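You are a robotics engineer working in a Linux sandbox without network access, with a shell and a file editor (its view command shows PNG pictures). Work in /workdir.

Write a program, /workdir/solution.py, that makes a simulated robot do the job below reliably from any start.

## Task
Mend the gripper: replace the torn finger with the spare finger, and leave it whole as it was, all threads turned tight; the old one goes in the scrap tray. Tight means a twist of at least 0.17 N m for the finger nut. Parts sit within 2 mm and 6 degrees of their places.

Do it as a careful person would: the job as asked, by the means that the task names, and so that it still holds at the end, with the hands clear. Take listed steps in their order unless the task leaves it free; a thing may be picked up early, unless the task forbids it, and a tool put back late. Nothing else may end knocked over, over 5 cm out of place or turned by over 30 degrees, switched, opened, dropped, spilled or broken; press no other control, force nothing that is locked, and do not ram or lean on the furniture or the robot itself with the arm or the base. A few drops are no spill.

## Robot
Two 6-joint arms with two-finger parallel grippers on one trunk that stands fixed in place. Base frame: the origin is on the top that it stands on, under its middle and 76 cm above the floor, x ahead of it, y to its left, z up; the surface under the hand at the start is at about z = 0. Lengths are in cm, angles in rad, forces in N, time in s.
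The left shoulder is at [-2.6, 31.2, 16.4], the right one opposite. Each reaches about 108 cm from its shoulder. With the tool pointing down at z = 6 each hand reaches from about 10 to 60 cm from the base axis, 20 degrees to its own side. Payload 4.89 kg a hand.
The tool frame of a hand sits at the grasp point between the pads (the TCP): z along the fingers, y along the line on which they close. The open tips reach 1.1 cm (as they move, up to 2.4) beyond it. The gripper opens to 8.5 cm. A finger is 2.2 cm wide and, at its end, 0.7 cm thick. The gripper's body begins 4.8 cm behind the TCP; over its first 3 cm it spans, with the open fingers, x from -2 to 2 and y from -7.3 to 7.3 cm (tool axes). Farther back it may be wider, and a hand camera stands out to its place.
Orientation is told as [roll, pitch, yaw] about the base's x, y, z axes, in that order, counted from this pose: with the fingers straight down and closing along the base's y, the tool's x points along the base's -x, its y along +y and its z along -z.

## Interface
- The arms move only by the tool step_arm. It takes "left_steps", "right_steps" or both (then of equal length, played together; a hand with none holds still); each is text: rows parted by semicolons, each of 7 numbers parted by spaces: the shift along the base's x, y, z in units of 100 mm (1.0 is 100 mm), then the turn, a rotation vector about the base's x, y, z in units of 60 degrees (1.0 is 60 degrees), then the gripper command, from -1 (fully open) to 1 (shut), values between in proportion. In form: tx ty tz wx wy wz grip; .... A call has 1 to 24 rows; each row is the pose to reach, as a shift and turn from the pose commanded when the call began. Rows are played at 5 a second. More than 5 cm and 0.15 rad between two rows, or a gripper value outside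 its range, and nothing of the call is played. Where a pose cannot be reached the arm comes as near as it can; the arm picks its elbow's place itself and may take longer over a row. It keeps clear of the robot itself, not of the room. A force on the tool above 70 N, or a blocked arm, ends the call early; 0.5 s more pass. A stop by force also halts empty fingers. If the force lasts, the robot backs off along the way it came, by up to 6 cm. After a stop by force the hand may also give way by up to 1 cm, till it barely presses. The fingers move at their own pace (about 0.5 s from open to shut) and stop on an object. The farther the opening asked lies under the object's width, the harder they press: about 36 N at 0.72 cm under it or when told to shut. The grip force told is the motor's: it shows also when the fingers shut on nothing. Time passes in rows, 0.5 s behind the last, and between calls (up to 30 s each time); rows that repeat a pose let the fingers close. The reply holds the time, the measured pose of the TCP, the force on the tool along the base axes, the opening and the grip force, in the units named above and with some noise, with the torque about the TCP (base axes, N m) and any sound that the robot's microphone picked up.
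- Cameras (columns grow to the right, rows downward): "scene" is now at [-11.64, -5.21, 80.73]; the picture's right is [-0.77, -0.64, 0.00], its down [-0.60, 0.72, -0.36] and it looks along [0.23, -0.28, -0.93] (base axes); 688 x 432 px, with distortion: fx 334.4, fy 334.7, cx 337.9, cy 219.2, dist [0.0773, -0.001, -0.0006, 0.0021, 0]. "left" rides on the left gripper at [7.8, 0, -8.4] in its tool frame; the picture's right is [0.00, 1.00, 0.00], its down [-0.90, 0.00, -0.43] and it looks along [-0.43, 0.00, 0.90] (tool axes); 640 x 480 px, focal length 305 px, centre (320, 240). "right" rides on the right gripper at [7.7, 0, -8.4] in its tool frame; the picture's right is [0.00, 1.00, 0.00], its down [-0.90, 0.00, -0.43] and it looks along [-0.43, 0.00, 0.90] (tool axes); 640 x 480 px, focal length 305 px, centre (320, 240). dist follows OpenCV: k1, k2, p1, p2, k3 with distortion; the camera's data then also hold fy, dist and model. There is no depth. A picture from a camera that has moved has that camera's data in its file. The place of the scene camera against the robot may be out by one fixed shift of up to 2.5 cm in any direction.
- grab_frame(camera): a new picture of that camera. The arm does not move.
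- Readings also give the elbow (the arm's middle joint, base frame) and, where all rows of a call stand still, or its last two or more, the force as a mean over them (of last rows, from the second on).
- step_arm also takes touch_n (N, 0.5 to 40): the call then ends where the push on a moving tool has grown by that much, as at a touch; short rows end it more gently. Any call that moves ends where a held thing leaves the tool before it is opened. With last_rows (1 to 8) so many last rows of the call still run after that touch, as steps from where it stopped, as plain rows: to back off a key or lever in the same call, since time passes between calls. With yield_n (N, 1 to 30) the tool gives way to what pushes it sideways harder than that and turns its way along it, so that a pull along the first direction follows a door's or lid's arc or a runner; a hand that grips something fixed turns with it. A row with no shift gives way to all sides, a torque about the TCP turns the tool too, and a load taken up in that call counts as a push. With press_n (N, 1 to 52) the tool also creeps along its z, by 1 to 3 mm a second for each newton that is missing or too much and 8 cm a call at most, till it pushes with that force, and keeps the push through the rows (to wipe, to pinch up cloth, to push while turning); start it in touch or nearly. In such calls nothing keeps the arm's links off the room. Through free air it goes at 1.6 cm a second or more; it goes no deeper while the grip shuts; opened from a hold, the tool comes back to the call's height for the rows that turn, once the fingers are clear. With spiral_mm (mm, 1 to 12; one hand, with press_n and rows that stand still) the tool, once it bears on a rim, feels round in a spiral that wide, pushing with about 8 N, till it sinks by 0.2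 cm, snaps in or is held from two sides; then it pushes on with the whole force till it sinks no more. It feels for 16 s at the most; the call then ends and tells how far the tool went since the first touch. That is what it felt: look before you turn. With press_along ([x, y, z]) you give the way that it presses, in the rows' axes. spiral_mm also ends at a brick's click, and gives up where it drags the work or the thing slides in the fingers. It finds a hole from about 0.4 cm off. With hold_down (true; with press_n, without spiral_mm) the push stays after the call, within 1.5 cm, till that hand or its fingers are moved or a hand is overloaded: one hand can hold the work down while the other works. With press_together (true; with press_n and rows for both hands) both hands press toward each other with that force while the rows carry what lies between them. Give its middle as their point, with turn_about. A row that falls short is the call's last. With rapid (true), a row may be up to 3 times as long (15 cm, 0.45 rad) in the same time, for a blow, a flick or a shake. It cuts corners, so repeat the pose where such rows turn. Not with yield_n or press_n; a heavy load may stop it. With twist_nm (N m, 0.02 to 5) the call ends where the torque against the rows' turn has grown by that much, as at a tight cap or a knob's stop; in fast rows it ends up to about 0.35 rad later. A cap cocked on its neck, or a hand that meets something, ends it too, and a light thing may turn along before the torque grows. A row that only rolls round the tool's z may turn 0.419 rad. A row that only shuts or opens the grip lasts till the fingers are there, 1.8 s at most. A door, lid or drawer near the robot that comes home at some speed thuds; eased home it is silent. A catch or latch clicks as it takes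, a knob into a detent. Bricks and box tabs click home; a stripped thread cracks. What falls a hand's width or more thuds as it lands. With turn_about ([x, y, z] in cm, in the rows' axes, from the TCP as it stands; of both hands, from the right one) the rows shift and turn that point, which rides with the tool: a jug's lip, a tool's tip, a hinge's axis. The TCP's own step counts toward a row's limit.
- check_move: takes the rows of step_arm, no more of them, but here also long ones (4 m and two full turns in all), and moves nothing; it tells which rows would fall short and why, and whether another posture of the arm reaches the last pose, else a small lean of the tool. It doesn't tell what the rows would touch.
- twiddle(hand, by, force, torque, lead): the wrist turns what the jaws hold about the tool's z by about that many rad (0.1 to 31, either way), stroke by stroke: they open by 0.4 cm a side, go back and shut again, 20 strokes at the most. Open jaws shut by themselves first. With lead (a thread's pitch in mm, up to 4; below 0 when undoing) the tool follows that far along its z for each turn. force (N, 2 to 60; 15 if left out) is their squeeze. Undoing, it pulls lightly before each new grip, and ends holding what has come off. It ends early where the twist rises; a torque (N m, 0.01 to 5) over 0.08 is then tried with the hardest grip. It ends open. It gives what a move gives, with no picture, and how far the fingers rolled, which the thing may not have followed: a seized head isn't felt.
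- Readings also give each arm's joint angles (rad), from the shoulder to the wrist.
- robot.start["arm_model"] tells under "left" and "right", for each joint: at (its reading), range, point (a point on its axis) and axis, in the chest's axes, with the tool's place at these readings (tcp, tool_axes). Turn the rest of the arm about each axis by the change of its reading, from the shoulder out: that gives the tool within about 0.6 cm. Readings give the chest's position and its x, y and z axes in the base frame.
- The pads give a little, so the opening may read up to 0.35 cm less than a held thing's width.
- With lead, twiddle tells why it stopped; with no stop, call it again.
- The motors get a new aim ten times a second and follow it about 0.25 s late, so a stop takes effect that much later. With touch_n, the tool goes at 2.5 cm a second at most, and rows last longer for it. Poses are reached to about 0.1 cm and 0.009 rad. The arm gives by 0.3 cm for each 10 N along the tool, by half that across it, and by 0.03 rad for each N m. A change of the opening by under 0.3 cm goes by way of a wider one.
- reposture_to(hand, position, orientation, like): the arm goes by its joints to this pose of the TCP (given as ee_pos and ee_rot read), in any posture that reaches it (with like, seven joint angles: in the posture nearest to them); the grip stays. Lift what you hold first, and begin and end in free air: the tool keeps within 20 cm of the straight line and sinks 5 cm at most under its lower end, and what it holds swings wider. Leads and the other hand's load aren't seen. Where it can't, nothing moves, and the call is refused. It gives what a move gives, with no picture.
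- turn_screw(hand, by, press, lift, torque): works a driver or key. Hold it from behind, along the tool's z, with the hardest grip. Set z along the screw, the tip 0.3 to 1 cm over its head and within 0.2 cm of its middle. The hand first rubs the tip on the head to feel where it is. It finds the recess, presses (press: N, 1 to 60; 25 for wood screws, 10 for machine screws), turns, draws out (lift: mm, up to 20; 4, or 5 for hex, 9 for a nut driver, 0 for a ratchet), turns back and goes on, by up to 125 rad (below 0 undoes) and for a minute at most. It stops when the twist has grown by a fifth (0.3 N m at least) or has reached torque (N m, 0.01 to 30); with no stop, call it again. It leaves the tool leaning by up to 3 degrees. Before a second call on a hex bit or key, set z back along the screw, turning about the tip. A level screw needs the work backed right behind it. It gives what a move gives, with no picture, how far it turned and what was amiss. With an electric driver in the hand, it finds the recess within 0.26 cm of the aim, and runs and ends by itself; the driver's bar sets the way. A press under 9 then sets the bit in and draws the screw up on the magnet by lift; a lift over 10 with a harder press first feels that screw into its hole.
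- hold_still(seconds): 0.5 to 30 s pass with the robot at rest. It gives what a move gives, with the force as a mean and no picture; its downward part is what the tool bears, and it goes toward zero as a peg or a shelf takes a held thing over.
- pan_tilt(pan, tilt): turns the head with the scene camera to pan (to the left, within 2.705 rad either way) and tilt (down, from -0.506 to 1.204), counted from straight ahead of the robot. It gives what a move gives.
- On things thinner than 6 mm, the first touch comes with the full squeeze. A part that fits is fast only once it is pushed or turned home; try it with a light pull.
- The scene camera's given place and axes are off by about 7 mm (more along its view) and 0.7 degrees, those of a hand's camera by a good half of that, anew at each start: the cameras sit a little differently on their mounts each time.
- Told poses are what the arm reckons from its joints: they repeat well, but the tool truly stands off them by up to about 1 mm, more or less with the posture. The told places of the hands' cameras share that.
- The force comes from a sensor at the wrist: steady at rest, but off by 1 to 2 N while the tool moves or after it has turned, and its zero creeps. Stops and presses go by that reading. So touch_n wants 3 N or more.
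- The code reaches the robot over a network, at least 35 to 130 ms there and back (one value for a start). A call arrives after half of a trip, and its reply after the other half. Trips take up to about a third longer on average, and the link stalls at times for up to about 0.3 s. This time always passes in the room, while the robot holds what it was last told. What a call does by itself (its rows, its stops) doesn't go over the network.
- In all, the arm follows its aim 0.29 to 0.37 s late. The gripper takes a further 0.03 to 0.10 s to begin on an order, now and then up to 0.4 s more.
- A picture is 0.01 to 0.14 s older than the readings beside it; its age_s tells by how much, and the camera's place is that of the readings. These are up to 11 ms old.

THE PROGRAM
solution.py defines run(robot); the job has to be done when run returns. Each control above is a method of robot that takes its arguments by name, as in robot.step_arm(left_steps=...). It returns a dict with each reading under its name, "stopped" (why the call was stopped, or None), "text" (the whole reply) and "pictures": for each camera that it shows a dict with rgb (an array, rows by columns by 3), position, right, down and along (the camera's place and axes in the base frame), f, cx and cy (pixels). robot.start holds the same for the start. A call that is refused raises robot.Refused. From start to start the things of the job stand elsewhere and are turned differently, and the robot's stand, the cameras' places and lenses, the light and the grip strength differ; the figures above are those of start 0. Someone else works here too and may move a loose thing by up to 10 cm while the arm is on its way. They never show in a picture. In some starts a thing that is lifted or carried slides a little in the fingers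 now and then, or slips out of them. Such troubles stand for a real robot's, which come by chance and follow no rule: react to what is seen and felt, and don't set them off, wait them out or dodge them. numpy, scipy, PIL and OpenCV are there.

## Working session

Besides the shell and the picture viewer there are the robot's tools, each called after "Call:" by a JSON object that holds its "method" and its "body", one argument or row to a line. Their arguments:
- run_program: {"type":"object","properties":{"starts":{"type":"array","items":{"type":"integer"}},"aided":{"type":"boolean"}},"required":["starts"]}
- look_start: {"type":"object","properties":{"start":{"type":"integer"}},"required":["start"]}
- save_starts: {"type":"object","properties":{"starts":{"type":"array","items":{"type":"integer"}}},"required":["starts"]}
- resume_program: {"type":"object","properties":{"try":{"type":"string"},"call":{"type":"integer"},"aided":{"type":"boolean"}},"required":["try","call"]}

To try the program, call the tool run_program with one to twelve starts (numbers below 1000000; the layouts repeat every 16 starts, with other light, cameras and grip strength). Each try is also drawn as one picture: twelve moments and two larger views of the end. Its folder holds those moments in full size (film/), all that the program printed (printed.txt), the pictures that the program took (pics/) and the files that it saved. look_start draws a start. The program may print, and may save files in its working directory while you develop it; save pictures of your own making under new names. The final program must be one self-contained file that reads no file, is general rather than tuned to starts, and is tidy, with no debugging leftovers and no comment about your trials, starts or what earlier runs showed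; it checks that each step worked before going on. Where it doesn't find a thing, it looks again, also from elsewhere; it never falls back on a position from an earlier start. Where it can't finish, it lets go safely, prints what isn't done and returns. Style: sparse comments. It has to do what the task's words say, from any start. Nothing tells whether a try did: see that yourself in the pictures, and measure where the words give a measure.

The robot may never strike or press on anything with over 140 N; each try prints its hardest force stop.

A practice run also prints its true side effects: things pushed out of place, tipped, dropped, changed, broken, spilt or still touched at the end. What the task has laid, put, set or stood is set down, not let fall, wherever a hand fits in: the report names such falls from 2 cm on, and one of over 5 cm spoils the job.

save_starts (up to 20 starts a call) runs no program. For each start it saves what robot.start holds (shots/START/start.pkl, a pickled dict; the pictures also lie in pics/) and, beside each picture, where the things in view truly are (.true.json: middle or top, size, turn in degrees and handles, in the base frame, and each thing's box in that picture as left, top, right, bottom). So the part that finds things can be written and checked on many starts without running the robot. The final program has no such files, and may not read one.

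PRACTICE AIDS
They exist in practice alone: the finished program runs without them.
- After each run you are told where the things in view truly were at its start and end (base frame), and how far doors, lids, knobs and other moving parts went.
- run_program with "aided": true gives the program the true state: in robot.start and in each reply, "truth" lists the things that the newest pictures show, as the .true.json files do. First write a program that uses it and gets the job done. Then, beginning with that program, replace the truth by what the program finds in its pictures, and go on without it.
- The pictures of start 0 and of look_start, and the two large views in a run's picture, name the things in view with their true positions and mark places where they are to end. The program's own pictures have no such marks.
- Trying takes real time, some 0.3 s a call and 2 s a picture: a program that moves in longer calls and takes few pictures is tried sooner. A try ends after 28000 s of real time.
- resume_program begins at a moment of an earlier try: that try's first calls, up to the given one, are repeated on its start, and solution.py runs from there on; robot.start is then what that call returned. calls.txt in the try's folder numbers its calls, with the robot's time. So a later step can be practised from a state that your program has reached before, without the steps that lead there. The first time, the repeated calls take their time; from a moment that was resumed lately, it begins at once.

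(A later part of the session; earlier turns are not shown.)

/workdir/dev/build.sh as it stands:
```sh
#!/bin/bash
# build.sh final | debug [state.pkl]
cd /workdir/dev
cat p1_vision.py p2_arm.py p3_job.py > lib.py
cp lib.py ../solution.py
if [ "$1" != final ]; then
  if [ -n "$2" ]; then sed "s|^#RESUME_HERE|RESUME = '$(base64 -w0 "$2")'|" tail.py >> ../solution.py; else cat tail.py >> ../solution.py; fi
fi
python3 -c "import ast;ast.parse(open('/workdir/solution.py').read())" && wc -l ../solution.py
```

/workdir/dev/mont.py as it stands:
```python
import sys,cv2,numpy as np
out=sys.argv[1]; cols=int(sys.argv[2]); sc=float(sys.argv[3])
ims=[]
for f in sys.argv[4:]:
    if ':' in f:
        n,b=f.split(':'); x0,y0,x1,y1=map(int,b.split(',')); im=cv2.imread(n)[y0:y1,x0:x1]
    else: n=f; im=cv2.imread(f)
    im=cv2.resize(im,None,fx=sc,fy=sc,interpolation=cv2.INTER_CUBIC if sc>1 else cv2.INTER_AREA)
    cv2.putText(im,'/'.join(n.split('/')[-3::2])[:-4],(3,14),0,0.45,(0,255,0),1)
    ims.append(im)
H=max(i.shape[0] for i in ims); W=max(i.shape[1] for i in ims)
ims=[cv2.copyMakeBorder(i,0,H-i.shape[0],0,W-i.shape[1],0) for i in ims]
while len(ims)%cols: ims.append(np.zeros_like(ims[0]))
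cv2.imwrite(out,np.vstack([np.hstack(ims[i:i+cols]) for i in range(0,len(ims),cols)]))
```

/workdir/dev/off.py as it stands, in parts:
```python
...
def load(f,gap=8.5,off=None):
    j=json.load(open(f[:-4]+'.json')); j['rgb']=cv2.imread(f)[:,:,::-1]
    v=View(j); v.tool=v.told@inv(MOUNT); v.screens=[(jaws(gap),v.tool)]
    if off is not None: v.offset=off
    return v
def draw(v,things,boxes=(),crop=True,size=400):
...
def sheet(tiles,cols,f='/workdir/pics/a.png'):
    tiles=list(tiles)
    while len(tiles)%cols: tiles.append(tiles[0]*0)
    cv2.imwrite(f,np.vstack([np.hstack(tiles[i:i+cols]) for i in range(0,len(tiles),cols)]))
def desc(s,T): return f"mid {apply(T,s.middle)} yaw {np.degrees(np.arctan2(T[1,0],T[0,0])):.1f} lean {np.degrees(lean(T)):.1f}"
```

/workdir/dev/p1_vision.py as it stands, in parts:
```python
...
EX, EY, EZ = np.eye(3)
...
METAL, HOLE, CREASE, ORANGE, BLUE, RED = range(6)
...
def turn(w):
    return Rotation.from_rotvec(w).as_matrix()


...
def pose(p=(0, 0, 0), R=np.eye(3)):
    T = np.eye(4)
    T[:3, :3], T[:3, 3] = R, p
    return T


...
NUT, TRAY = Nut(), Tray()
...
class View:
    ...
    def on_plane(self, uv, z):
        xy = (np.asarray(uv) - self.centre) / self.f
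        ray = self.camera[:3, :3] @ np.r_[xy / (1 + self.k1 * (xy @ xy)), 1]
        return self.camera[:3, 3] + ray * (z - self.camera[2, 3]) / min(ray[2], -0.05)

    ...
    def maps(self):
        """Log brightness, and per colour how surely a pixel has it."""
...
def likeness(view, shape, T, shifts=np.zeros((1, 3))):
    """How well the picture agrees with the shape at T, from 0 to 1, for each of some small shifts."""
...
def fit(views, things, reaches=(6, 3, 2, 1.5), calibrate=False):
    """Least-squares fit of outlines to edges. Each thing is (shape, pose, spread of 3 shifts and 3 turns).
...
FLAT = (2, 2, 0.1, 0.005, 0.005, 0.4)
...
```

```bash
cd /workdir && cut -c1-230 runs/009_start1/printed.txt | head -170; ls runs/009_start1
```

```text
['stopped', 'text', 'time', 'left_ee_pos', 'left_ee_rot', 'left_wrist_force', 'left_mean force', 'left_moment', 'left_finger_gap', 'left_grasp_force', 'left_joint angles', 'left_elbow', 'right_ee_pos', 'right_ee_rot', 'right_wrist
[1] 1.1 step l [38.77, -1.67, 37.46] [0.0, 0.0, -0.002] gap 8.51 F [0.1, -0.11, -0.08] M [0.0, 0.01, 0.0]  
[2] 3.4 step r [44.79, -65.69, 50.02] [-0.002, 0.0, 0.0] gap 8.51 F [0.4, 0.3, -0.1] M [-0.05, 0.02, -0.03]  
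[3] 6.2 step r [29.2, -48.17, 49.97] [-0.002, -0.002, 0.0] gap 8.51 F [0.3, 0.4, 0.7] M [-0.05, 0.02, -0.02]  
[4] 9.5 step r [20.48, -22.88, 49.97] [-0.003, -0.002, 1.182] gap 8.51 F [0.2, -1.2, -0.5] M [0.12, -0.11, -0.02]  
[5] 12.8 step r [-6.13, -21.35, 49.94] [0.001, -0.002, 2.361] gap 8.51 F [0.5, -1.5, -1.3] M [0.14, -0.11, -0.06]  
[6] 15.5 step r [-17.71, -38.33, 50.01] [0.0, 0.002, -3.033] gap 8.51 F [0.8, -1.7, -0.7] M [0.16, -0.09, -0.07]  
[8] 18.1 step l [22.01, -12.01, 30.01] [0.0, 0.0, -0.002] gap 8.51 F [0.4, -0.7, 0.2] M [0.09, 0.06, 0.01]  
[9] pic spare [12.9, -27.4, 2.4] 162.0 0; nut [14.0, -4.9, 9.0] -90.0 0; nut [14.0, -17.1, 9.0] -90.0 0; torn [14.0, -15.1, 9.0] -90.0 0; scrap [12.8, 7.5, 1.4] -90.0 0
[11] 22.2 step l [12.51, -15.89, 18.6] [0.0, 0.003, -1.787] gap 8.51 F [-0.6, -0.4, 0.9] M [0.1, -0.16, -0.03]  
[12] pic spare [12.9, -27.4, 2.4] 162.0 0; nut [14.0, -4.9, 9.0] -90.0 0; nut [14.0, -17.1, 9.0] -90.0 0; torn [14.0, -15.1, 9.0] -90.0 0; scrap [12.8, 7.5, 1.4] -90.0 0
   fit nut ['[ 13.986 -17.118   7.4  ] yaw 0.0 lean 0.0', '[13.954 -4.766  7.4  ] yaw 0.0 lean 0.0'] 0.88
[14] 25.8 step l [9.95, -10.11, 24.6] [-0.004, -0.005, 2.894] gap 8.51 F [-1.1, -0.3, 0.7] M [0.09, -0.26, -0.05]  
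[15] pic spare [12.9, -27.4, 2.4] 162.0 0; nut [14.0, -4.9, 9.0] -90.0 0; nut [14.0, -17.1, 9.0] -90.0 0; torn [14.0, -15.1, 9.0] -90.0 0; scrap [12.8, 7.5, 1.4] -90.0 0
   fit nut ['[ 13.958 -17.128   7.401] yaw 0.0 lean 0.0', '[13.98  -4.836  7.4  ] yaw 0.0 lean 0.0'] 0.87
[17] 28.9 step l [12.02, -13.11, 28.59] [0.003, 0.0, -2.19] gap 8.51 F [-1.2, -0.5, 0.5] M [0.12, -0.26, -0.06]  
[18] pic spare [12.9, -27.4, 2.4] 162.0 0; nut [14.0, -4.9, 9.0] -90.0 0; nut [14.0, -17.1, 9.0] -90.0 0; torn [14.0, -15.1, 9.0] -90.0 0; scrap [12.8, 7.5, 1.4] -90.0 0
   fit nut ['[ 13.944 -17.127   7.401] yaw 0.0 lean 0.0', '[14.009 -4.825  7.399] yaw 0.0 lean 0.0'] 0.90
[20] 33.8 step l [18.49, -9.94, 18.61] [0.0, 0.005, 0.209] gap 8.51 F [0.4, -0.4, 0.1] M [0.03, 0.08, 0.02]  
[21] pic spare [12.9, -27.4, 2.4] 162.0 0; nut [14.0, -4.9, 9.0] -90.0 0; nut [14.0, -17.1, 9.0] -90.0 0; torn [14.0, -15.1, 9.0] -90.0 0; scrap [12.8, 7.5, 1.4] -90.0 0
   fit nut ['[ 13.958 -17.117   7.401] yaw 0.0 lean 0.0', '[14.012 -4.843  7.399] yaw 0.0 lean 0.0'] 0.90
   spot_on_bench (0.2s): scrap tray 0.52 [12.91   8.587  1.4  ] -0 0
   spot_on_bench (2.3s): spare finger 0.84 [ 12.849 -27.38    2.457] 162 0 | 0.84 [ 12.849 -27.379   2.457] 162 0 | 0.45 [ 68.516 -39.087   2.426] -1 0
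[23] 40.3 step l [14.0, -12.88, 14.54] [0.002, -0.005, 1.567] gap 8.51 F [1.1, 0.1, -0.7] M [-0.06, 0.24, 0.02]  
[24] pic spare [12.9, -27.4, 2.4] 162.0 0; nut [14.0, -4.9, 9.0] -90.0 0; nut [14.0, -17.1, 9.0] -90.0 0; torn [14.0, -15.1, 9.0] -90.0 0; scrap [12.8, 7.5, 1.4] -90.0 0
   fit nut ['[ 13.97  -17.103   7.401] yaw -90.3 lean 0.0'] 0.84
   survey (3.7s): seat [ 13.97  -17.103   6.601] yaw -90.3 lean 0.0 offset [0.175 0.147 0.522] [-0.001 -0.005  0.003]
== undo_nut
   state 24
== close_on nut
[26] 42.0 step l [13.95, -17.09, 14.26] [-0.002, 0.002, 1.567] gap 3.89 F [0.3, 0.1, -0.5] M [-0.07, 0.13, 0.02]  
[27] 43.1 step l [13.95, -17.09, 14.26] [-0.002, 0.004, 1.567] gap 3.89 F [0.5, -0.1, -0.6] M [-0.04, 0.17, 0.03]  
[28] 44.2 step l [13.98, -17.09, 14.34] [0.005, -0.002, 1.567] gap 3.89 F [0.5, -0.6, -1.0] M [0.03, 0.17, 0.03]  
[29] 45.4 step l [13.96, -17.09, 14.25] [-0.007, -0.005, 1.568] gap 3.89 F [0.9, -0.1, -0.4] M [-0.03, 0.22, 0.03]  
[30] 47.7 step l [14.0, -17.15, 10.89] [0.007, -0.002, 1.559] gap 3.89 F [0.4, -0.5, 0.3] M [0.07, 0.07, 0.02] {'touch_n': 5} 
[31] 48.8 step l [14.0, -17.13, 10.77] [-0.002, 0.003, 1.567] gap 3.89 F [-0.2, -0.3, 0.4] M [0.04, -0.02, 0.02]  
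[32] 49.9 step l [13.86, -17.08, 10.76] [-0.002, 0.003, 1.567] gap 3.89 F [0.0, -0.1, -0.1] M [0.03, 0.0, 0.01]  
[33] 51.1 step l [14.01, -17.03, 10.86] [-0.002, 0.003, 1.567] gap 3.89 F [-0.1, -0.5, 0.2] M [0.06, -0.01, 0.0]  
[34] 53.0 step l [13.96, -17.06, 10.89] [0.005, 0.0, 1.567] gap 2.29 F [-2.12, -0.23, 0.5] M [0.06, -0.04, 0.0]  
[35] 124.3 twid l [13.96, -17.11, 11.17] [0.0, 0.007, 1.389] gap 3.4 F [-0.08, -0.28, -0.09] M [0.09, -0.06, 0.0] {'hand': 'left', 'by': -31, 'force': 20, 'torque': 0.5, 'lead': -1.0} 
[36] 197.0 twid l [13.95, -17.07, 11.5] [-0.014, -0.002, 1.377] gap 3.4 F [0.33, -0.32, 0.09] M [0.06, 0.06, 0.0] {'hand': 'left', 'by': -31, 'force': 20, 'torque': 0.5, 'lead': -1.0} 
[37] 240.4 twid l [13.92, -17.05, 12.11] [0.002, -0.002, 1.377] gap 2.29 F [-0.4, -0.7, -0.2] M [0.12, -0.06, -0.01] {'hand': 'left', 'by': -31, 'force': 20, 'torque': 0.5, 'lead': -1.0} it has come off its thread and is still hel
[38] 242.2 step l [13.91, -17.07, 15.11] [0.002, -0.002, 1.377] gap 2.29 F [-0.1, -0.2, -0.2] M [0.04, -0.03, 0.0]  
[39] pic spare [12.9, -27.4, 2.4] 162.0 0; nut [14.0, -4.9, 9.0] -90.0 0; nut [14.0, -17.1, 13.1] 80.0 1; torn [14.0, -15.0, 9.0] -90.0 0; scrap [12.8, 7.5, 1.4] -90.0 0
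   spot_in_hand (0.1s): [-0.199 -0.046  3.878] pitch -3.3 share 0.80 guess [ 0.043 -0.027  3.489] pitch 0.0
   check_load (0.2s): 0.8 in hand [-0.199 -0.046  3.878] pitch -3.3 -> [ 13.987 -16.874  11.233] yaw -101.1 lean 3.2
== set_down
[41] 244.6 step l [5.29, -21.84, 5.88] [0.009, -0.058, 1.181] gap 2.29 F [-0.3, -0.3, 0.6] M [0.06, -0.06, -0.01]  
[42] 248.7 step l [5.33, -21.87, 3.64] [0.002, -0.058, 1.181] gap 2.29 F [0.3, -0.1, 0.9] M [0.01, 0.03, 0.03] {'touch_n': 3} stopped in row 18 (left hand): the force on the tool changed by as much as was asked; the commanded pose
[43] 250.6 step l [5.33, -21.87, 3.63] [0.002, -0.059, 1.182] gap 3.92 F [0.24, 0.0, 0.38] M [0.0, 0.05, 0.02]  
[44] 252.0 step l [5.33, -21.87, 7.62] [0.002, -0.057, 1.182] gap 3.92 F [-0.2, 0.1, -0.8] M [0.01, -0.04, -0.01]  
== scrap_torn_finger
   state 44
== find scrap tray
[46] 256.3 step l [14.48, 12.04, 15.41] [0.003, -0.002, 1.131] gap 3.92 F [-0.2, 0.5, 0.2] M [-0.07, -0.03, 0.01]  
[47] pic spare [12.9, -27.4, 2.4] 162.0 0; nut [14.0, -4.9, 9.0] -90.0 0; nut [5.5, -21.7, 1.6] 69.0 0; torn [14.0, -15.0, 9.0] -90.0 0; scrap [12.8, 7.5, 1.4] -90.0 0
   spot_on_bench (0.1s): scrap tray 0.55 [11.827  8.509  1.4  ] -0 0
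== close_on torn finger
[49] 259.6 step l [13.97, -12.83, 14.44] [-0.002, -0.002, 1.566] gap 3.44 F [-0.2, 0.3, 0.2] M [-0.04, 0.0, 0.02]  
[50] 260.7 step l [14.05, -12.84, 14.58] [0.0, 0.0, 1.566] gap 3.44 F [0.3, 0.3, 0.1] M [-0.04, 0.06, 0.03]  
[51] 261.8 step l [13.96, -12.78, 14.46] [0.0, 0.0, 1.566] gap 3.44 F [0.3, 0.1, 0.1] M [-0.02, 0.05, 0.03]  
[52] 262.9 step l [13.96, -12.78, 14.46] [0.0, 0.0, 1.566] gap 3.44 F [0.4, 0.2, -0.1] M [-0.02, 0.07, 0.02]  
[53] 265.2 step l [14.03, -12.88, 11.08] [0.0, 0.0, 1.566] gap 3.44 F [-0.1, 0.3, 0.0] M [-0.05, 0.0, 0.01] {'touch_n': 5} 
[54] 266.4 step l [14.02, -12.71, 11.0] [0.0, 0.0, 1.566] gap 3.44 F [0.2, 0.5, -0.2] M [-0.07, 0.03, 0.0]  
[55] 267.5 step l [13.94, -12.81, 10.96] [0.0, 0.0, 1.566] gap 3.44 F [0.0, 0.2, 0.1] M [-0.05, 0.01, 0.01]  
[56] 268.6 step l [14.02, -12.85, 11.07] [0.0, 0.0, 1.566] gap 3.44 F [-0.4, -0.1, 0.0] M [0.01, -0.06, -0.02]  
[57] 270.5 step l [14.02, -12.86, 11.02] [0.0, 0.0, 1.566] gap 1.8 F [-0.4, -0.04, 0.97] M [-0.03, -0.03, 0.0]  
[58] 272.9 step l [14.02, -12.82, 14.01] [0.0, 0.0, 1.566] gap 1.8 F [-0.1, 0.0, -1.0] M [-0.01, -0.02, -0.01]  
== set_down
[60] 276.8 step l [11.88, 10.73, 6.83] [-0.003, 0.002, 1.573] gap 1.8 F [0.1, 0.1, -0.5] M [-0.01, 0.03, 0.0]  
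[61] 280.1 step l [11.84, 10.63, 5.23] [-0.003, 0.002, 1.573] gap 1.8 F [0.0, 0.1, -0.3] M [-0.05, -0.03, 0.03] {'touch_n': 3} stopped in row 13 (left hand): the force on the tool changed by as much as was asked; the commanded pos
[62] 282.0 step l [11.84, 10.63, 5.22] [-0.003, 0.002, 1.573] gap 3.44 F [0.06, 0.19, -0.26] M [-0.02, 0.02, 0.01]  
[63] 283.3 step l [11.82, 10.64, 9.22] [0.003, 0.0, 1.573] gap 3.44 F [0.1, 0.2, -0.5] M [-0.04, 0.01, -0.01]  
== fit_spare
   state 63
== fetch spare finger
== find spare finger
[65] 287.6 step l [14.01, -23.77, 16.44] [-0.004, 0.0, 1.261] gap 3.44 F [-0.4, 0.7, -0.3] M [-0.08, -0.07, -0.02]  
[66] pic spare [12.9, -27.4, 2.4] 162.0 0; nut [14.0, -4.9, 9.0] -90.0 0; nut [5.5, -21.7, 1.6] 69.0 0; torn [11.9, 8.4, 2.8] -90.0 0; scrap [12.8, 7.5, 1.4] -90.0 0
   spot_on_bench (5.5s): spare finger 0.96 [ 12.914 -27.41    2.434] 162 0 | 0.96 [ 12.914 -27.41    2.434] 162 0 | 0.57 [24.186 -0.085  3.006] 158 81
[68] 296.9 step l [15.09, -28.07, 9.46] [0.005, 0.0, -0.318] gap 3.44 F [-0.8, 0.1, 0.9] M [0.04, -0.22, -0.05]  
[69] pic spare [12.9, -27.4, 2.4] 162.0 0; nut [14.0, -4.9, 9.0] -90.0 0; nut [5.5, -21.7, 1.6] 69.0 0; torn [11.9, 8.4, 2.8] -90.0 0; scrap [12.8, 7.5, 1.4] -90.0 0
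   fit spare finger ['[ 10.993 -26.759   0.008] yaw 161.3 lean 0.2'] 0.90
== close_on spare finger
[71] 298.4 step l [15.01, -28.1, 7.86] [-0.003, 0.002, -0.326] gap 3.44 F [-0.7, 0.1, 0.6] M [0.05, -0.21, -0.04]  
[72] 299.6 step l [15.11, -28.15, 7.97] [-0.005, -0.007, -0.326] gap 3.44 F [-1.1, 0.5, 0.8] M [-0.02, -0.27, -0.05]  
[73] 300.7 step l [15.04, -28.12, 7.86] [0.005, 0.0, -0.327] gap 3.44 F [-0.8, 0.1, 0.5] M [0.05, -0.22, -0.06]  
[74] 301.8 step l [15.04, -28.1, 7.97] [-0.003, 0.002, -0.326] gap 3.44 F [-1.1, 0.0, 0.4] M [0.06, -0.27, -0.07]  
[75] 304.4 step l [15.08, -28.17, 4.42] [-0.005, -0.007, -0.335] gap 3.44 F [0.0, 0.4, 0.1] M [-0.04, 0.0, 0.02] {'touch_n': 5} 
[76] 305.7 step l [15.07, -28.17, 4.43] [0.003, -0.009, -0.326] gap 3.44 F [0.0, 0.0, 0.0] M [0.01, 0.01, 0.01]  
[77] 306.8 step l [15.1, -28.09, 4.4] [-0.004, 0.002, -0.326] gap 3.44 F [0.0, 0.3, 0.3] M [-0.03, 0.01, 0.01]  
[78] 308.0 step l [14.95, -28.14, 4.4] [-0.004, 0.002, -0.326] gap 3.44 F [0.2, 0.0, 0.0] M [0.02, 0.03, 0.01]  
[79] 309.9 step l [14.95, -28.14, 4.4] [-0.004, 0.002, -0.326] gap 1.8 F [0.16, -0.09, 0.21] M [0.01, -0.03, 0.02]  
[80] pic spare [12.9, -27.4, 2.4] 161.0 0; nut [14.0, -4.9, 9.0] -90.0 0; nut [5.5, -21.7, 1.6] 69.0 0; torn [11.9, 8.4, 2.8] -90.0 0; scrap [12.8, 7.5, 1.4] -90.0 0
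   spot_in_hand (0.0s): [4.168 0.028 4.482] pitch 1.4 share 0.85 guess [4.22  0.058 4.405] pitch 0.2
[82] 314.7 step l [14.07, -12.86, 13.79] [0.002, 0.002, 1.567] gap 1.8 F [1.1, -0.5, -1.4] M [0.04, 0.25, 0.05]  
[83] pic spare [14.1, -15.1, 11.8] -90.0 0; nut [14.0, -4.9, 9.0] -90.0 0; nut [5.5, -21.7, 1.6] 69.0 0; torn [11.9, 8.4, 2.8] -90.0 0; scrap [12.8, 7.5, 1.4] -90.0 0
   spot_in_hand (0.1s): [4.205 0.008 4.443] pitch 1.0 share 0.66 guess [4.168 0.028 4.482] pitch 1.4
   check_load (0.3s): 0.6557377049180327 in hand [4.257 0.038 4.366] pitch -0.3 -> [ 14.007 -17.126   9.433] yaw -90.2 lean 0.4
[84] 316.2 step l [14.09, -12.86, 13.05] [-0.002, -0.005, 1.566] gap 1.8 F [0.7, -0.1, -0.7] M [-0.03, 0.19, 0.06]  
[85] 317.3 step l [13.95, -12.92, 12.93] [-0.002, -0.005, 1.566] gap 1.8 F [0.7, -0.4, -0.8] M [0.02, 0.21, 0.05]  
[86] 318.4 step l [13.99, -12.82, 13.01] [-0.002, -0.005, 1.566] gap 1.8 F [1.1, 0.3, -1.1] M [-0.08, 0.28, 0.06]  
[87] pic spare [14.0, -15.0, 11.0] -90.0 0; nut [14.0, -4.9, 9.0] -90.0 0; nut [5.5, -21.7, 1.6] 69.0 0; torn [11.9, 8.4, 2.8] -90.0 0; scrap [12.8, 7.5, 1.4] -90.0 0
   spot_in_hand (0.2s): [4.214 0.005 4.423] pitch 1.2 share 0.61 guess [4.205 0.008 4.443] pitch 1.0
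   check_load (0.3s): 0.6065573770491803 in hand [4.266 0.035 4.347] pitch -0.0 -> [ 13.944 -17.064   8.642] yaw -90.2 lean 0.3
[88] 322.4 step l [14.04, -12.84, 12.17] [0.005, 0.0, 1.571] gap 1.8 F [-0.7, 0.3, -0.3] M [-0.04, -0.1, 0.0] {'touch_n': 3} 
[89] 323.9 step l [14.04, -12.84, 12.16] [0.005, 0.0, 1.571] gap 1.8 F [-0.4, 0.26, -0.36] M [-0.03, -0.11, 0.01]  
[90] pic spare [14.1, -15.1, 10.2] -90.0 0; nut [14.0, -4.9, 9.0] -90.0 0; nut [5.5, -21.7, 1.6] 69.0 0; torn [11.9, 8.4, 2.8] -90.0 0; scrap [12.8, 7.5, 1.4] -90.0 0
   spot_in_hand (0.1s): [4.198 0.009 4.444] pitch 1.1 share 0.66 guess [4.214 0.005 4.423] pitch 1.2
   check_load (0.3s): 0.6607142857142857 in hand [4.25  0.039 4.367] pitch -0.1 -> [ 13.98  -17.09    7.793] yaw -90.0 lean 0.3
[91] 327.0 step l [14.03, -12.86, 11.62] [0.002, -0.007, 1.569] gap 1.8 F [-0.3, -0.4, -0.4] M [0.07, 0.0, -0.02] {'touch_n': 3} 
[92] 328.5 step l [14.03, -12.86, 11.62] [0.002, -0.007, 1.569] gap 1.8 F [-0.18, -0.46, -0.29] M [0.08, 0.02, 0.0]  
[93] pic spare [14.1, -15.1, 9.6] -90.0 0; nut [14.0, -4.9, 9.0] -90.0 0; nut [5.5, -21.7, 1.6] 69.0 0; torn [11.9, 8.4, 2.8] -90.0 0; scrap [12.8, 7.5, 1.4] -90.0 0
   spot_in_hand (0.1s): [4.205 0.015 4.443] pitch 1.1 share 0.77 guess [4.198 0.009 4.444] pitch 1.1
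   check_load (0.3s): 0.7704918032786885 in hand [4.257 0.045 4.366] pitch -0.2 -> [ 13.969 -17.086   7.225] yaw -90.1 lean 0.2
[94] 331.1 step l [14.0, -12.89, 11.2] [0.004, -0.009, 1.569] gap 1.8 F [-0.5, 0.9, -0.9] M [0.01, 0.07, -0.02] {'touch_n': 3} stopped in row 7 (left hand): the force on the tool changed by as much as was asked; the commanded pose
[95] 332.6 step l [14.02, -12.88, 11.24] [0.004, -0.005, 1.566] gap 1.8 F [-2.05, 1.01, -0.5] M [0.05, 0.14, -0.06]  
[96] pic spare [14.0, -15.1, 9.2] -90.0 0; nut [14.0, -4.9, 9.0] -90.0 0; nut [5.5, -21.7, 1.6] 69.0 0; torn [11.9, 8.4, 2.8] -90.0 0; scrap [12.8, 7.5, 1.4] -90.0 0
   spot_in_hand (0.1s): [4.192 0.011 4.452] pitch 1.1 share 0.68 guess [4.205 0.015 4.443] pitch 1.1
   check_load (0.3s): 0.6785714285714286 in hand [4.244 0.041 4.376] pitch -0.1 -> [ 13.941 -17.102   6.843] yaw -90.3 lean 0.2
[97] 334.9 step l [14.1, -12.95, 11.23] [0.004, -0.005, 1.566] gap 3.4 F [-0.13, 0.28, -0.14] M [0.0, 0.04, -0.01]  
[98] 336.2 step l [14.06, -12.89, 15.3] [0.004, -0.005, 1.566] gap 3.44 F [0.4, 0.0, -0.4] M [-0.01, 0.05, -0.01]  
[99] pic spare [14.0, -15.1, 9.0] -91.0 0; nut [14.0, -4.9, 9.0] -90.0 0; nut [5.5, -21.7, 1.6] 69.0 0; torn [11.9, 8.4, 2.8] -90.0 0; scrap [12.8, 7.5, 1.4] -90.0 0
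== screw_nut
   state 99
== fetch nut
== find nut
[101] 338.5 step l [7.64, -18.35, 15.33] [-0.003, 0.002, 0.96] gap 3.4 F [-0.1, 0.5, -0.2] M [-0.06, -0.05, -0.03]  
[102] pic spare [14.0, -15.1, 9.0] -91.0 0; nut [14.0, -4.9, 9.0] -90.0 0; nut [5.5, -21.7, 1.6] 69.0 0; torn [11.9, 8.4, 2.8] -90.0 0; scrap [12.8, 7.5, 1.4] -90.0 0
   spot_on_bench (0.1s): nut 0.98 [  5.484 -21.671   1.602] -3 0 | 0.59 [ 45.844 -17.514   1.001] -28 78 | 0.40 [  5.748 -21.281   1.605] 174 180
[104] 341.0 step l [5.54, -21.69, 8.39] [0.0, -0.002, 1.569] gap 3.92 F [0.2, 0.3, 0.6] M [-0.05, 0.03, 0.0]  
[105] pic spare [14.0, -15.1, 9.0] -91.0 0; nut [14.0, -4.9, 9.0] -90.0 0; nut [5.4, -13.0, 1.0] 56.0 79; torn [11.9, 8.4, 2.8] -90.0 0; scrap [12.8, 7.5, 1.4] -90.0 0
   fit nut ['[  5.484 -21.671   0.002] yaw -90.3 lean 0.0'] 0.00
== close_on nut
[107] 342.5 step l [5.47, -21.65, 6.92] [0.0, -0.002, 1.569] gap 3.92 F [0.0, 0.0, -0.1] M [-0.01, 0.0, -0.01]  
[108] 343.7 step l [5.48, -21.65, 6.93] [0.0, -0.002, 1.569] gap 3.92 F [0.3, 0.0, -0.3] M [0.01, 0.04, -0.01]  
[109] 344.8 step l [5.49, -21.63, 6.82] [0.005, 0.007, 1.56] gap 3.92 F [0.3, 0.2, 0.5] M [-0.03, 0.03, -0.01]  
[110] 345.9 step l [5.51, -21.79, 6.91] [0.0, -0.002, 1.569] gap 3.92 F [0.2, 0.4, 0.1] M [-0.06, 0.01, 0.0]  
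[111] 348.4 step l [5.48, -21.62, 3.39] [-0.007, 0.002, 1.569] gap 3.92 F [0.2, -0.1, 0.0] M [0.0, 0.02, 0.01] {'touch_n': 5} 
[112] 349.6 step l [5.48, -21.62, 3.4] [0.002, -0.002, 1.569] gap 3.92 F [0.0, -0.3, 0.2] M [0.05, 0.0, 0.0]  
[113] 350.7 step l [5.44, -21.69, 3.38] [0.002, -0.002, 1.561] gap 3.92 F [0.0, 0.0, 0.3] M [0.01, 0.0, -0.01]  
[114] 351.8 step l [5.51, -21.75, 3.52] [0.002, -0.002, 1.569] gap 3.92 F [-0.1, -0.6, -0.3] M [0.08, -0.02, -0.01]  
[115] 353.9 step l [5.5, -21.72, 3.5] [-0.007, 0.002, 1.569] gap 0.0 F [-0.05, -0.05, -0.29] M [-0.05, -0.05, -0.01]  
[116] 356.1 step l [5.5, -21.72, 3.5] [-0.007, 0.002, 1.569] gap 3.89 F [-0.23, -0.08, -0.28] M [0.03, -0.04, -0.01]  
[117] 357.4 step l [5.5, -21.69, 7.45] [0.0, 0.002, 1.569] gap 3.89 F [0.2, -0.4, -0.5] M [0.06, 0.03, -0.02]  
!! close_on: Blocked the jaws missed the nut
!! fetch: Blocked the jaws missed the nut
!! screw_nut: Blocked the jaws missed the nut
Stopped: the jaws missed the nut. Not done: tighten the nut.
calls.txt
film
film.png
pics
printed.txt
solution.py
state_24.pkl
state_44.pkl
state_63.pkl
state_99.pkl
```

```bash
cd /workdir && ls runs/009_start1/pics | grep png | tr '\n' ' '
cat > solution.py <<'E'
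import numpy as np
np.set_printoptions(precision=3, suppress=True, linewidth=200)
def run(robot):
    def row(v): return ' '.join('%.5f' % x for x in v) + ' -1'
    def show(tag, r): print(tag, r['left_ee_pos'], r['left_ee_rot'], [r['left_joint angles'][i] for i in (0,1,3,4,5,6)])
    p = np.array(robot.start['left_ee_pos']); d = (np.array([22, -5, 30]) - p)/10
    r = robot.step_arm(left_steps=';'.join(row(np.r_[d*(i+1)/10, 0,0,0]) for i in range(10))); show('start', r)
    for axis in (0, 1, 2, 3):
        for s in (1, -1):
            for i in range(10):
                v = np.zeros(6); v[axis] = s*0.002
                r = robot.step_arm(left_steps=row(v)); show(f'{axis} {s}', r)
E
```

```text
000_left.png 000_right.png 000_scene.png 012_left.png 015_left.png 019_left.png 022_left.png 026_left.png 030_left.png 050_left.png 059_left.png 080_left.png 083_left.png 095_left.png 098_left.png 102_left.png 106_left.png 109_left.png 112_left.png 115_left.png 118_left.png 122_left.png 
```

Call:
{"method": "run_program", "body": {
  "starts": [1],
  "aided": true
}}

```text
start 1: the program ran to its end; ended at 77 s after 81 calls; force stops 0; side effects: none; picture: runs/010_start1/film.png
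truly, at the start (base frame, cm): gripper finger middle [14.0, -6.9, 9.0], turned 90.0 degrees; spare finger middle [12.9, -27.4, 2.4], turned 162.0 degrees; finger nut middle [14.0, -4.9, 9.0], turned -90.0 degrees; finger nut middle [14.0, -17.1, 9.0], turned -90.0 degrees; torn finger middle [14.0, -15.1, 9.0], turned -90.0 degrees; scrap top [12.8, 7.5, 0.4], turned -90.0 degrees; yellow jar lid middle [51.2, 0.6, 8.5], turned -90.0 degrees; flux remover bottle middle [28.0, -48.0, 11.2], turned 110.0 degrees; preheater dial middle [47.3, -45.5, 2.7], turned to 0.0 degrees (shut 0.0, open 180.0); washer jar middle [51.2, 0.6, 4.8], turned -90.0 degrees; sticky note pad middle [41.0, 6.1, 0.9], turned -70.0 degrees; steel washer middle [51.1, 0.5, 1.5], turned -30.0 degrees; yellow pencil middle [46.4, 7.4, 0.4], turned -92.0 degrees; circuit board middle [39.0, -40.0, 0.7], turned -94.0 degrees; driver bit middle [42.9, 10.2, 0.3], turned -88.0 degrees; small screwdriver middle [36.3, 10.6, 0.7], turned -53.0 degrees
truly, at the end (base frame, cm): gripper finger middle [14.0, -6.9, 9.0], turned 90.0 degrees; spare finger middle [12.9, -27.4, 2.4], turned 162.0 degrees; finger nut middle [14.0, -4.9, 9.0], turned -90.0 degrees; finger nut middle [14.0, -17.1, 9.0], turned -90.0 degrees; torn finger middle [14.0, -15.1, 9.0], turned -90.0 degrees; scrap top [12.8, 7.5, 0.4], turned -90.0 degrees; eraser middle [25.0, -2.0, 0.6], turned -110.0 degrees; marker pen middle [26.0, -15.0, 0.9], turned -78.0 degrees; scrap tray middle [12.8, 7.5, 1.4], turned -90.0 degrees; flux remover bottle middle [28.0, -48.0, 11.2], turned 110.0 degrees; preheater dial middle [47.3, -45.5, 2.7], turned to 0.0 degrees (shut 0.0, open 180.0); yellow jar lid middle [51.2, 0.6, 8.5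], turned -90.0 degrees; sticky note pad middle [41.0, 6.1, 0.9], turned -70.0 degrees; small screwdriver middle [36.3, 10.6, 0.7], turned -53.0 degrees; aa battery middle [45.0, -14.8, 0.7], turned 0.0 degrees; circuit board middle [39.0, -40.0, 0.7], turned -94.0 degrees
truly, parts that move: preheater dial turns from 0 (shut) to 180 (open) degrees: 0 at the start, 0 to 0 on the way, 0 at the end
.969, -0.026, 1.714, 1.688, 1.571, 0.967]
2 -1 [22.04, -5.0, 30.12] [0.0, 0.0, -0.002] [0.969, -0.026, 1.714, 1.688, 1.571, 0.967]
2 -1 [22.04, -5.0, 30.12] [0.0, 0.0, -0.002] [0.969, -0.026, 1.714, 1.688, 1.571, 0.967]
2 -1 [22.04, -5.0, 30.12] [0.0, 0.0, -0.002] [0.969, -0.026, 1.714, 1.688, 1.571, 0.967]
2 -1 [22.04, -5.0, 30.12] [0.0, 0.0, -0.002] [0.969, -0.026, 1.714, 1.688, 1.571, 0.967]
2 -1 [22.04, -4.99, 30.0] [0.0, 0.0, -0.002] [0.969, -0.026, 1.717, 1.691, 1.571, 0.967]
2 -1 [22.04, -4.99, 30.01] [0.0, 0.0, -0.002] [0.969, -0.026, 1.717, 1.691, 1.571, 0.967]
2 -1 [22.04, -4.99, 30.01] [0.0, 0.0, -0.002] [0.969, -0.026, 1.717, 1.691, 1.571, 0.967]
3 1 [22.04, -4.99, 30.0] [0.0, 0.0, -0.002] [0.969, -0.026, 1.717, 1.691, 1.571, 0.967]
3 1 [22.04, -4.99, 30.0] [0.0, 0.0, -0.002] [0.969, -0.026, 1.717, 1.691, 1.571, 0.967]
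3 1 [22.04, -4.99, 30.01] [0.0, 0.0, -0.002] [0.969, -0.026, 1.717, 1.691, 1.571, 0.967]
3 1 [22.04, -5.0, 30.01] [0.007, -0.005, -0.002] [0.972, -0.023, 1.712, 1.686, 1.58, 0.972]
3 1 [22.04, -5.0, 30.0] [0.007, -0.005, -0.002] [0.972, -0.023, 1.712, 1.686, 1.578, 0.972]
3 1 [22.04, -5.01, 30.01] [0.01, 0.004, -0.001] [0.97, -0.019, 1.707, 1.676, 1.574, 0.969]
3 1 [22.04, -5.01, 30.0] [0.012, 0.004, -0.001] [0.97, -0.019, 1.707, 1.677, 1.574, 0.969]
3 1 [22.03, -5.01, 30.0] [0.019, -0.001, -0.002] [0.976, -0.016, 1.702, 1.672, 1.583, 0.974]
3 1 [22.04, -5.02, 30.0] [0.019, -0.001, -0.002] [0.976, -0.016, 1.702, 1.672, 1.583, 0.974]
3 1 [22.04, -5.02, 30.0] [0.019, -0.001, -0.002] [0.976, -0.016, 1.702, 1.672, 1.583, 0.974]
3 -1 [22.04, -5.02, 30.0] [0.019, -0.001, -0.002] [0.976, -0.016, 1.702, 1.672, 1.583, 0.974]
3 -1 [22.04, -5.02, 30.0] [0.019, -0.001, -0.002] [0.976, -0.016, 1.702, 1.672, 1.583, 0.974]
3 -1 [22.04, -5.02, 30.0] [0.019, -0.001, -0.002] [0.976, -0.016, 1.702, 1.672, 1.583, 0.974]
3 -1 [22.05, -5.02, 30.0] [0.011, 0.003, -0.002] [0.97, -0.019, 1.707, 1.677, 1.574, 0.969]
3 -1 [22.04, -5.01, 30.0] [0.011, 0.003, -0.002] [0.97, -0.019, 1.707, 1.677, 1.574, 0.969]
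3 -1 [22.04, -5.01, 30.0] [0.011, 0.003, -0.002] [0.97, -0.019, 1.707, 1.677, 1.574, 0.969]
3 -1 [22.04, -5.01, 30.0] [0.011, 0.003, -0.002] [0.97, -0.019, 1.707, 1.677, 1.574, 0.969]
3 -1 [22.04, -5.0, 29.99] [0.007, -0.005, -0.002] [0.972, -0.023, 1.712, 1.686, 1.58, 0.972]
3 -1 [22.04, -4.99, 29.98] [0.0, 0.0, -0.002] [0.969, -0.026, 1.717, 1.691, 1.571, 0.967]
3 -1 [22.04, -4.99, 29.99] [0.0, 0.0, -0.002] [0.969, -0.026, 1.717, 1.691, 1.571, 0.967]
```

```bash
cd /workdir && head -45 runs/010_start1/printed.txt; P=runs/009_start1/pics; python3 dev/mont.py pics/a.png 3 0.7 $P/059_left.png $P/098_left.png $P/102_left.png $P/115_left.png $P/118_left.png $P/122_left.png
```

```text
start [22.0, -4.97, 29.95] [0.0, -0.002, -0.002] [0.97, -0.026, 1.717, 1.693, 1.573, 0.969]
0 1 [22.03, -4.97, 29.98] [0.0, 0.0, -0.002] [0.969, -0.026, 1.717, 1.691, 1.571, 0.967]
0 1 [22.03, -4.97, 29.98] [0.0, 0.0, -0.002] [0.969, -0.026, 1.717, 1.691, 1.571, 0.967]
0 1 [22.03, -4.97, 29.98] [0.0, 0.0, -0.002] [0.969, -0.026, 1.717, 1.691, 1.571, 0.967]
0 1 [22.02, -4.97, 29.98] [0.0, 0.0, -0.002] [0.969, -0.026, 1.717, 1.691, 1.571, 0.967]
0 1 [22.12, -5.04, 29.99] [0.0, 0.0, -0.002] [0.967, -0.024, 1.716, 1.691, 1.571, 0.967]
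0 1 [22.11, -5.04, 29.99] [0.0, 0.0, -0.002] [0.967, -0.024, 1.716, 1.691, 1.571, 0.967]
0 1 [22.11, -5.04, 29.98] [0.0, 0.0, -0.002] [0.967, -0.024, 1.716, 1.691, 1.571, 0.967]
0 1 [22.11, -5.04, 29.98] [0.0, 0.0, -0.002] [0.967, -0.024, 1.716, 1.691, 1.571, 0.967]
0 1 [22.11, -5.04, 29.98] [0.0, 0.0, -0.002] [0.967, -0.024, 1.716, 1.691, 1.571, 0.967]
0 1 [22.25, -4.99, 29.97] [0.0, 0.0, -0.002] [0.965, -0.024, 1.716, 1.693, 1.571, 0.963]
0 -1 [22.25, -4.99, 29.97] [0.0, 0.0, -0.002] [0.965, -0.024, 1.716, 1.693, 1.571, 0.963]
0 -1 [22.16, -4.95, 29.96] [0.0, 0.0, -0.002] [0.965, -0.026, 1.717, 1.693, 1.571, 0.965]
0 -1 [22.16, -4.95, 29.97] [0.0, 0.0, -0.002] [0.965, -0.026, 1.717, 1.693, 1.571, 0.965]
0 -1 [22.12, -5.04, 30.05] [0.0, 0.0, -0.002] [0.967, -0.024, 1.714, 1.689, 1.571, 0.967]
0 -1 [22.12, -5.04, 30.05] [0.0, 0.0, -0.002] [0.967, -0.024, 1.714, 1.689, 1.571, 0.967]
0 -1 [22.12, -5.04, 30.05] [0.0, 0.0, -0.002] [0.967, -0.024, 1.714, 1.689, 1.571, 0.967]
0 -1 [22.02, -4.99, 30.03] [0.0, 0.0, -0.002] [0.969, -0.026, 1.716, 1.689, 1.571, 0.967]
0 -1 [22.03, -4.99, 30.04] [0.0, 0.0, -0.002] [0.969, -0.026, 1.716, 1.689, 1.571, 0.967]
0 -1 [22.03, -4.99, 30.04] [0.0, 0.0, -0.002] [0.969, -0.026, 1.716, 1.689, 1.571, 0.967]
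0 -1 [22.03, -4.99, 30.04] [0.0, 0.0, -0.002] [0.969, -0.026, 1.716, 1.689, 1.571, 0.967]
1 1 [22.03, -4.99, 30.04] [0.0, 0.0, -0.002] [0.969, -0.026, 1.716, 1.689, 1.571, 0.967]
1 1 [22.03, -4.99, 30.04] [0.0, 0.0, -0.002] [0.969, -0.026, 1.716, 1.689, 1.571, 0.967]
1 1 [22.03, -4.99, 30.04] [0.0, 0.0, -0.002] [0.969, -0.026, 1.716, 1.689, 1.571, 0.967]
1 1 [22.03, -4.99, 30.04] [0.0, 0.0, -0.002] [0.969, -0.026, 1.716, 1.689, 1.571, 0.967]
1 1 [22.01, -4.85, 30.03] [0.0, 0.0, -0.002] [0.967, -0.03, 1.719, 1.689, 1.571, 0.967]
1 1 [22.01, -4.85, 30.03] [0.0, 0.0, -0.002] [0.967, -0.03, 1.719, 1.689, 1.571, 0.967]
1 1 [22.01, -4.85, 30.03] [0.0, 0.0, -0.002] [0.967, -0.03, 1.719, 1.689, 1.571, 0.967]
1 1 [22.01, -4.85, 30.03] [0.0, 0.0, -0.002] [0.967, -0.03, 1.719, 1.689, 1.571, 0.967]
1 1 [22.01, -4.85, 30.03] [0.0, 0.0, -0.002] [0.967, -0.03, 1.719, 1.689, 1.571, 0.967]
1 1 [22.01, -4.85, 30.03] [0.0, 0.0, -0.002] [0.967, -0.03, 1.719, 1.689, 1.571, 0.967]
1 -1 [22.01, -4.85, 30.03] [0.0, 0.0, -0.002] [0.967, -0.03, 1.719, 1.689, 1.571, 0.967]
1 -1 [22.01, -4.85, 30.03] [0.0, 0.0, -0.002] [0.967, -0.03, 1.719, 1.689, 1.571, 0.967]
1 -1 [22.01, -4.85, 30.03] [0.0, 0.0, -0.002] [0.967, -0.03, 1.719, 1.689, 1.571, 0.967]
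1 -1 [22.01, -4.85, 30.03] [0.0, 0.0, -0.002] [0.967, -0.03, 1.719, 1.689, 1.571, 0.967]
1 -1 [22.01, -4.85, 30.03] [0.0, 0.0, -0.002] [0.967, -0.03, 1.719, 1.689, 1.571, 0.967]
1 -1 [22.01, -4.85, 30.03] [0.0, 0.0, -0.002] [0.967, -0.03, 1.719, 1.689, 1.571, 0.967]
1 -1 [21.94, -4.92, 30.04] [0.0, 0.0, -0.002] [0.97, -0.028, 1.717, 1.689, 1.571, 0.969]
1 -1 [22.04, -4.99, 30.05] [0.0, 0.0, -0.002] [0.969, -0.026, 1.716, 1.689, 1.571, 0.967]
1 -1 [22.04, -4.99, 30.05] [0.0, 0.0, -0.002] [0.969, -0.026, 1.716, 1.689, 1.571, 0.967]
1 -1 [22.04, -4.99, 30.05] [0.0, 0.0, -0.002] [0.969, -0.026, 1.716, 1.691, 1.571, 0.967]
2 1 [22.04, -4.99, 30.05] [0.0, 0.0, -0.002] [0.969, -0.026, 1.716, 1.691, 1.571, 0.967]
2 1 [22.04, -4.99, 30.05] [0.0, 0.0, -0.002] [0.969, -0.026, 1.716, 1.689, 1.571, 0.967]
2 1 [22.04, -4.99, 30.05] [0.0, 0.0, -0.002] [0.969, -0.026, 1.716, 1.691, 1.571, 0.967]
2 1 [22.04, -4.99, 30.05] [0.0, 0.0, -0.002] [0.969, -0.026, 1.716, 1.691, 1.571, 0.967]
```

View /workdir/pics/a.png

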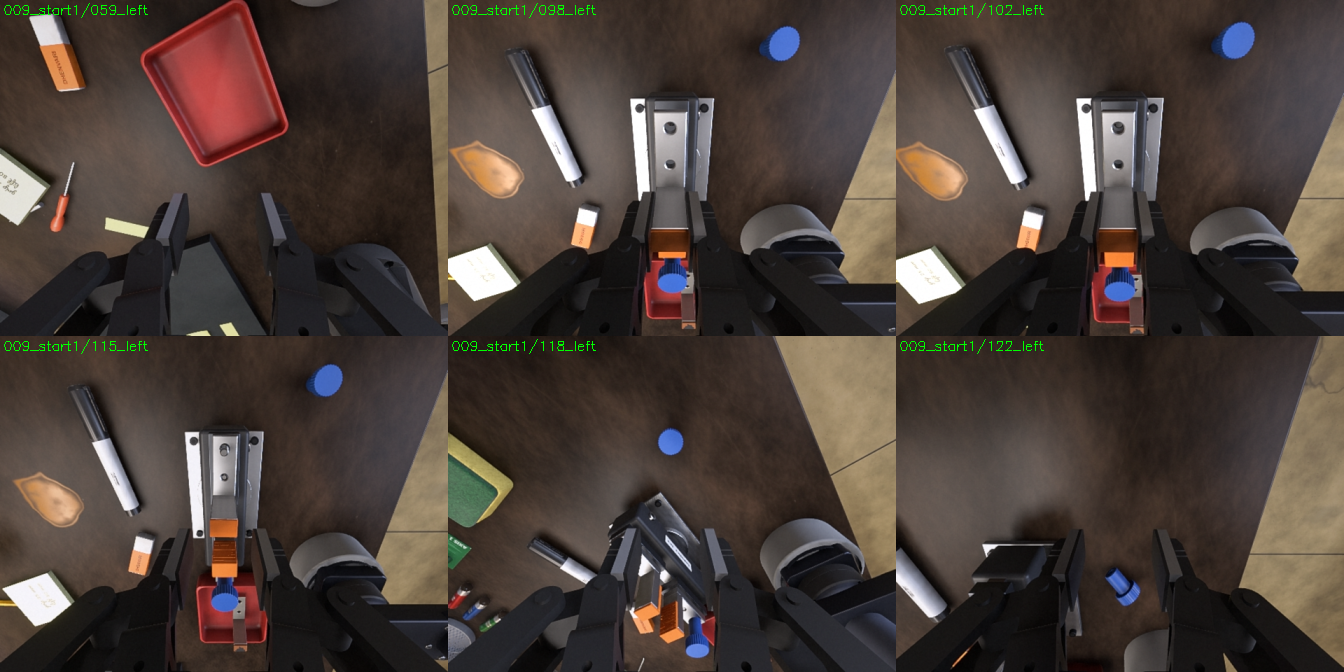

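```bash
cd /workdir/dev
cat > t3.py <<'E'
from off import *
off=pose([.175,.147,.522],turn([-.001,-.005,.003]))
tiles=[]
for f,g in (('009_start1/pics/059',3.9),('009_start1/pics/012',8.5),('009_start1/pics/019',8.5)):
    v=load('/workdir/runs/'+f+'_left.png',g,off)
    m=(v.maps[RED]>.5).astype(np.uint8); c=max(cv2.findContours(m,cv2.RETR_EXTERNAL,cv2.CHAIN_APPROX_NONE)[0],key=cv2.contourArea)[:,0]
    P=np.array([v.on_plane(p,2.8)[:2] for p in c],np.float32); print(cv2.minAreaRect(P))
    T=pose([12.8,7.5,0],turn(EZ*np.pi/2)); print(likeness(v,TRAY,T)); (T2,),sh=fit([v],[(TRAY,T,FLAT)]); print(desc(TRAY,T2),sh,likeness(v,TRAY,T2))
    tiles.append(draw(v,[(TRAY,T)],size=450))
sheet(tiles,3)
E
OMP_NUM_THREADS=1 python3 t3.py; grep -h -A12 '"scrap tray"' ../shots/1/pics/*scene*.true.json | head -30
```

```text
((12.770801544189453, 7.528764724731445), (12.244389533996582, 10.214068412780762), 89.92610931396484)
[0.682]
mid [12.8    7.504  1.451] yaw 89.8 lean 0.0 1.0 [0.789]
((12.876343727111816, 7.1804280281066895), (13.171558380126953, 10.34813117980957), 89.69175720214844)
[0.54]
mid [12.902  7.52   1.491] yaw 89.8 lean 0.0 1.0 [0.51]
((12.810853958129883, 7.088527679443359), (13.35353946685791, 10.472376823425293), 89.73211669921875)
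[0.511]
mid [12.883  7.5    1.467] yaw 89.7 lean 0.1 1.0 [0.678]
```

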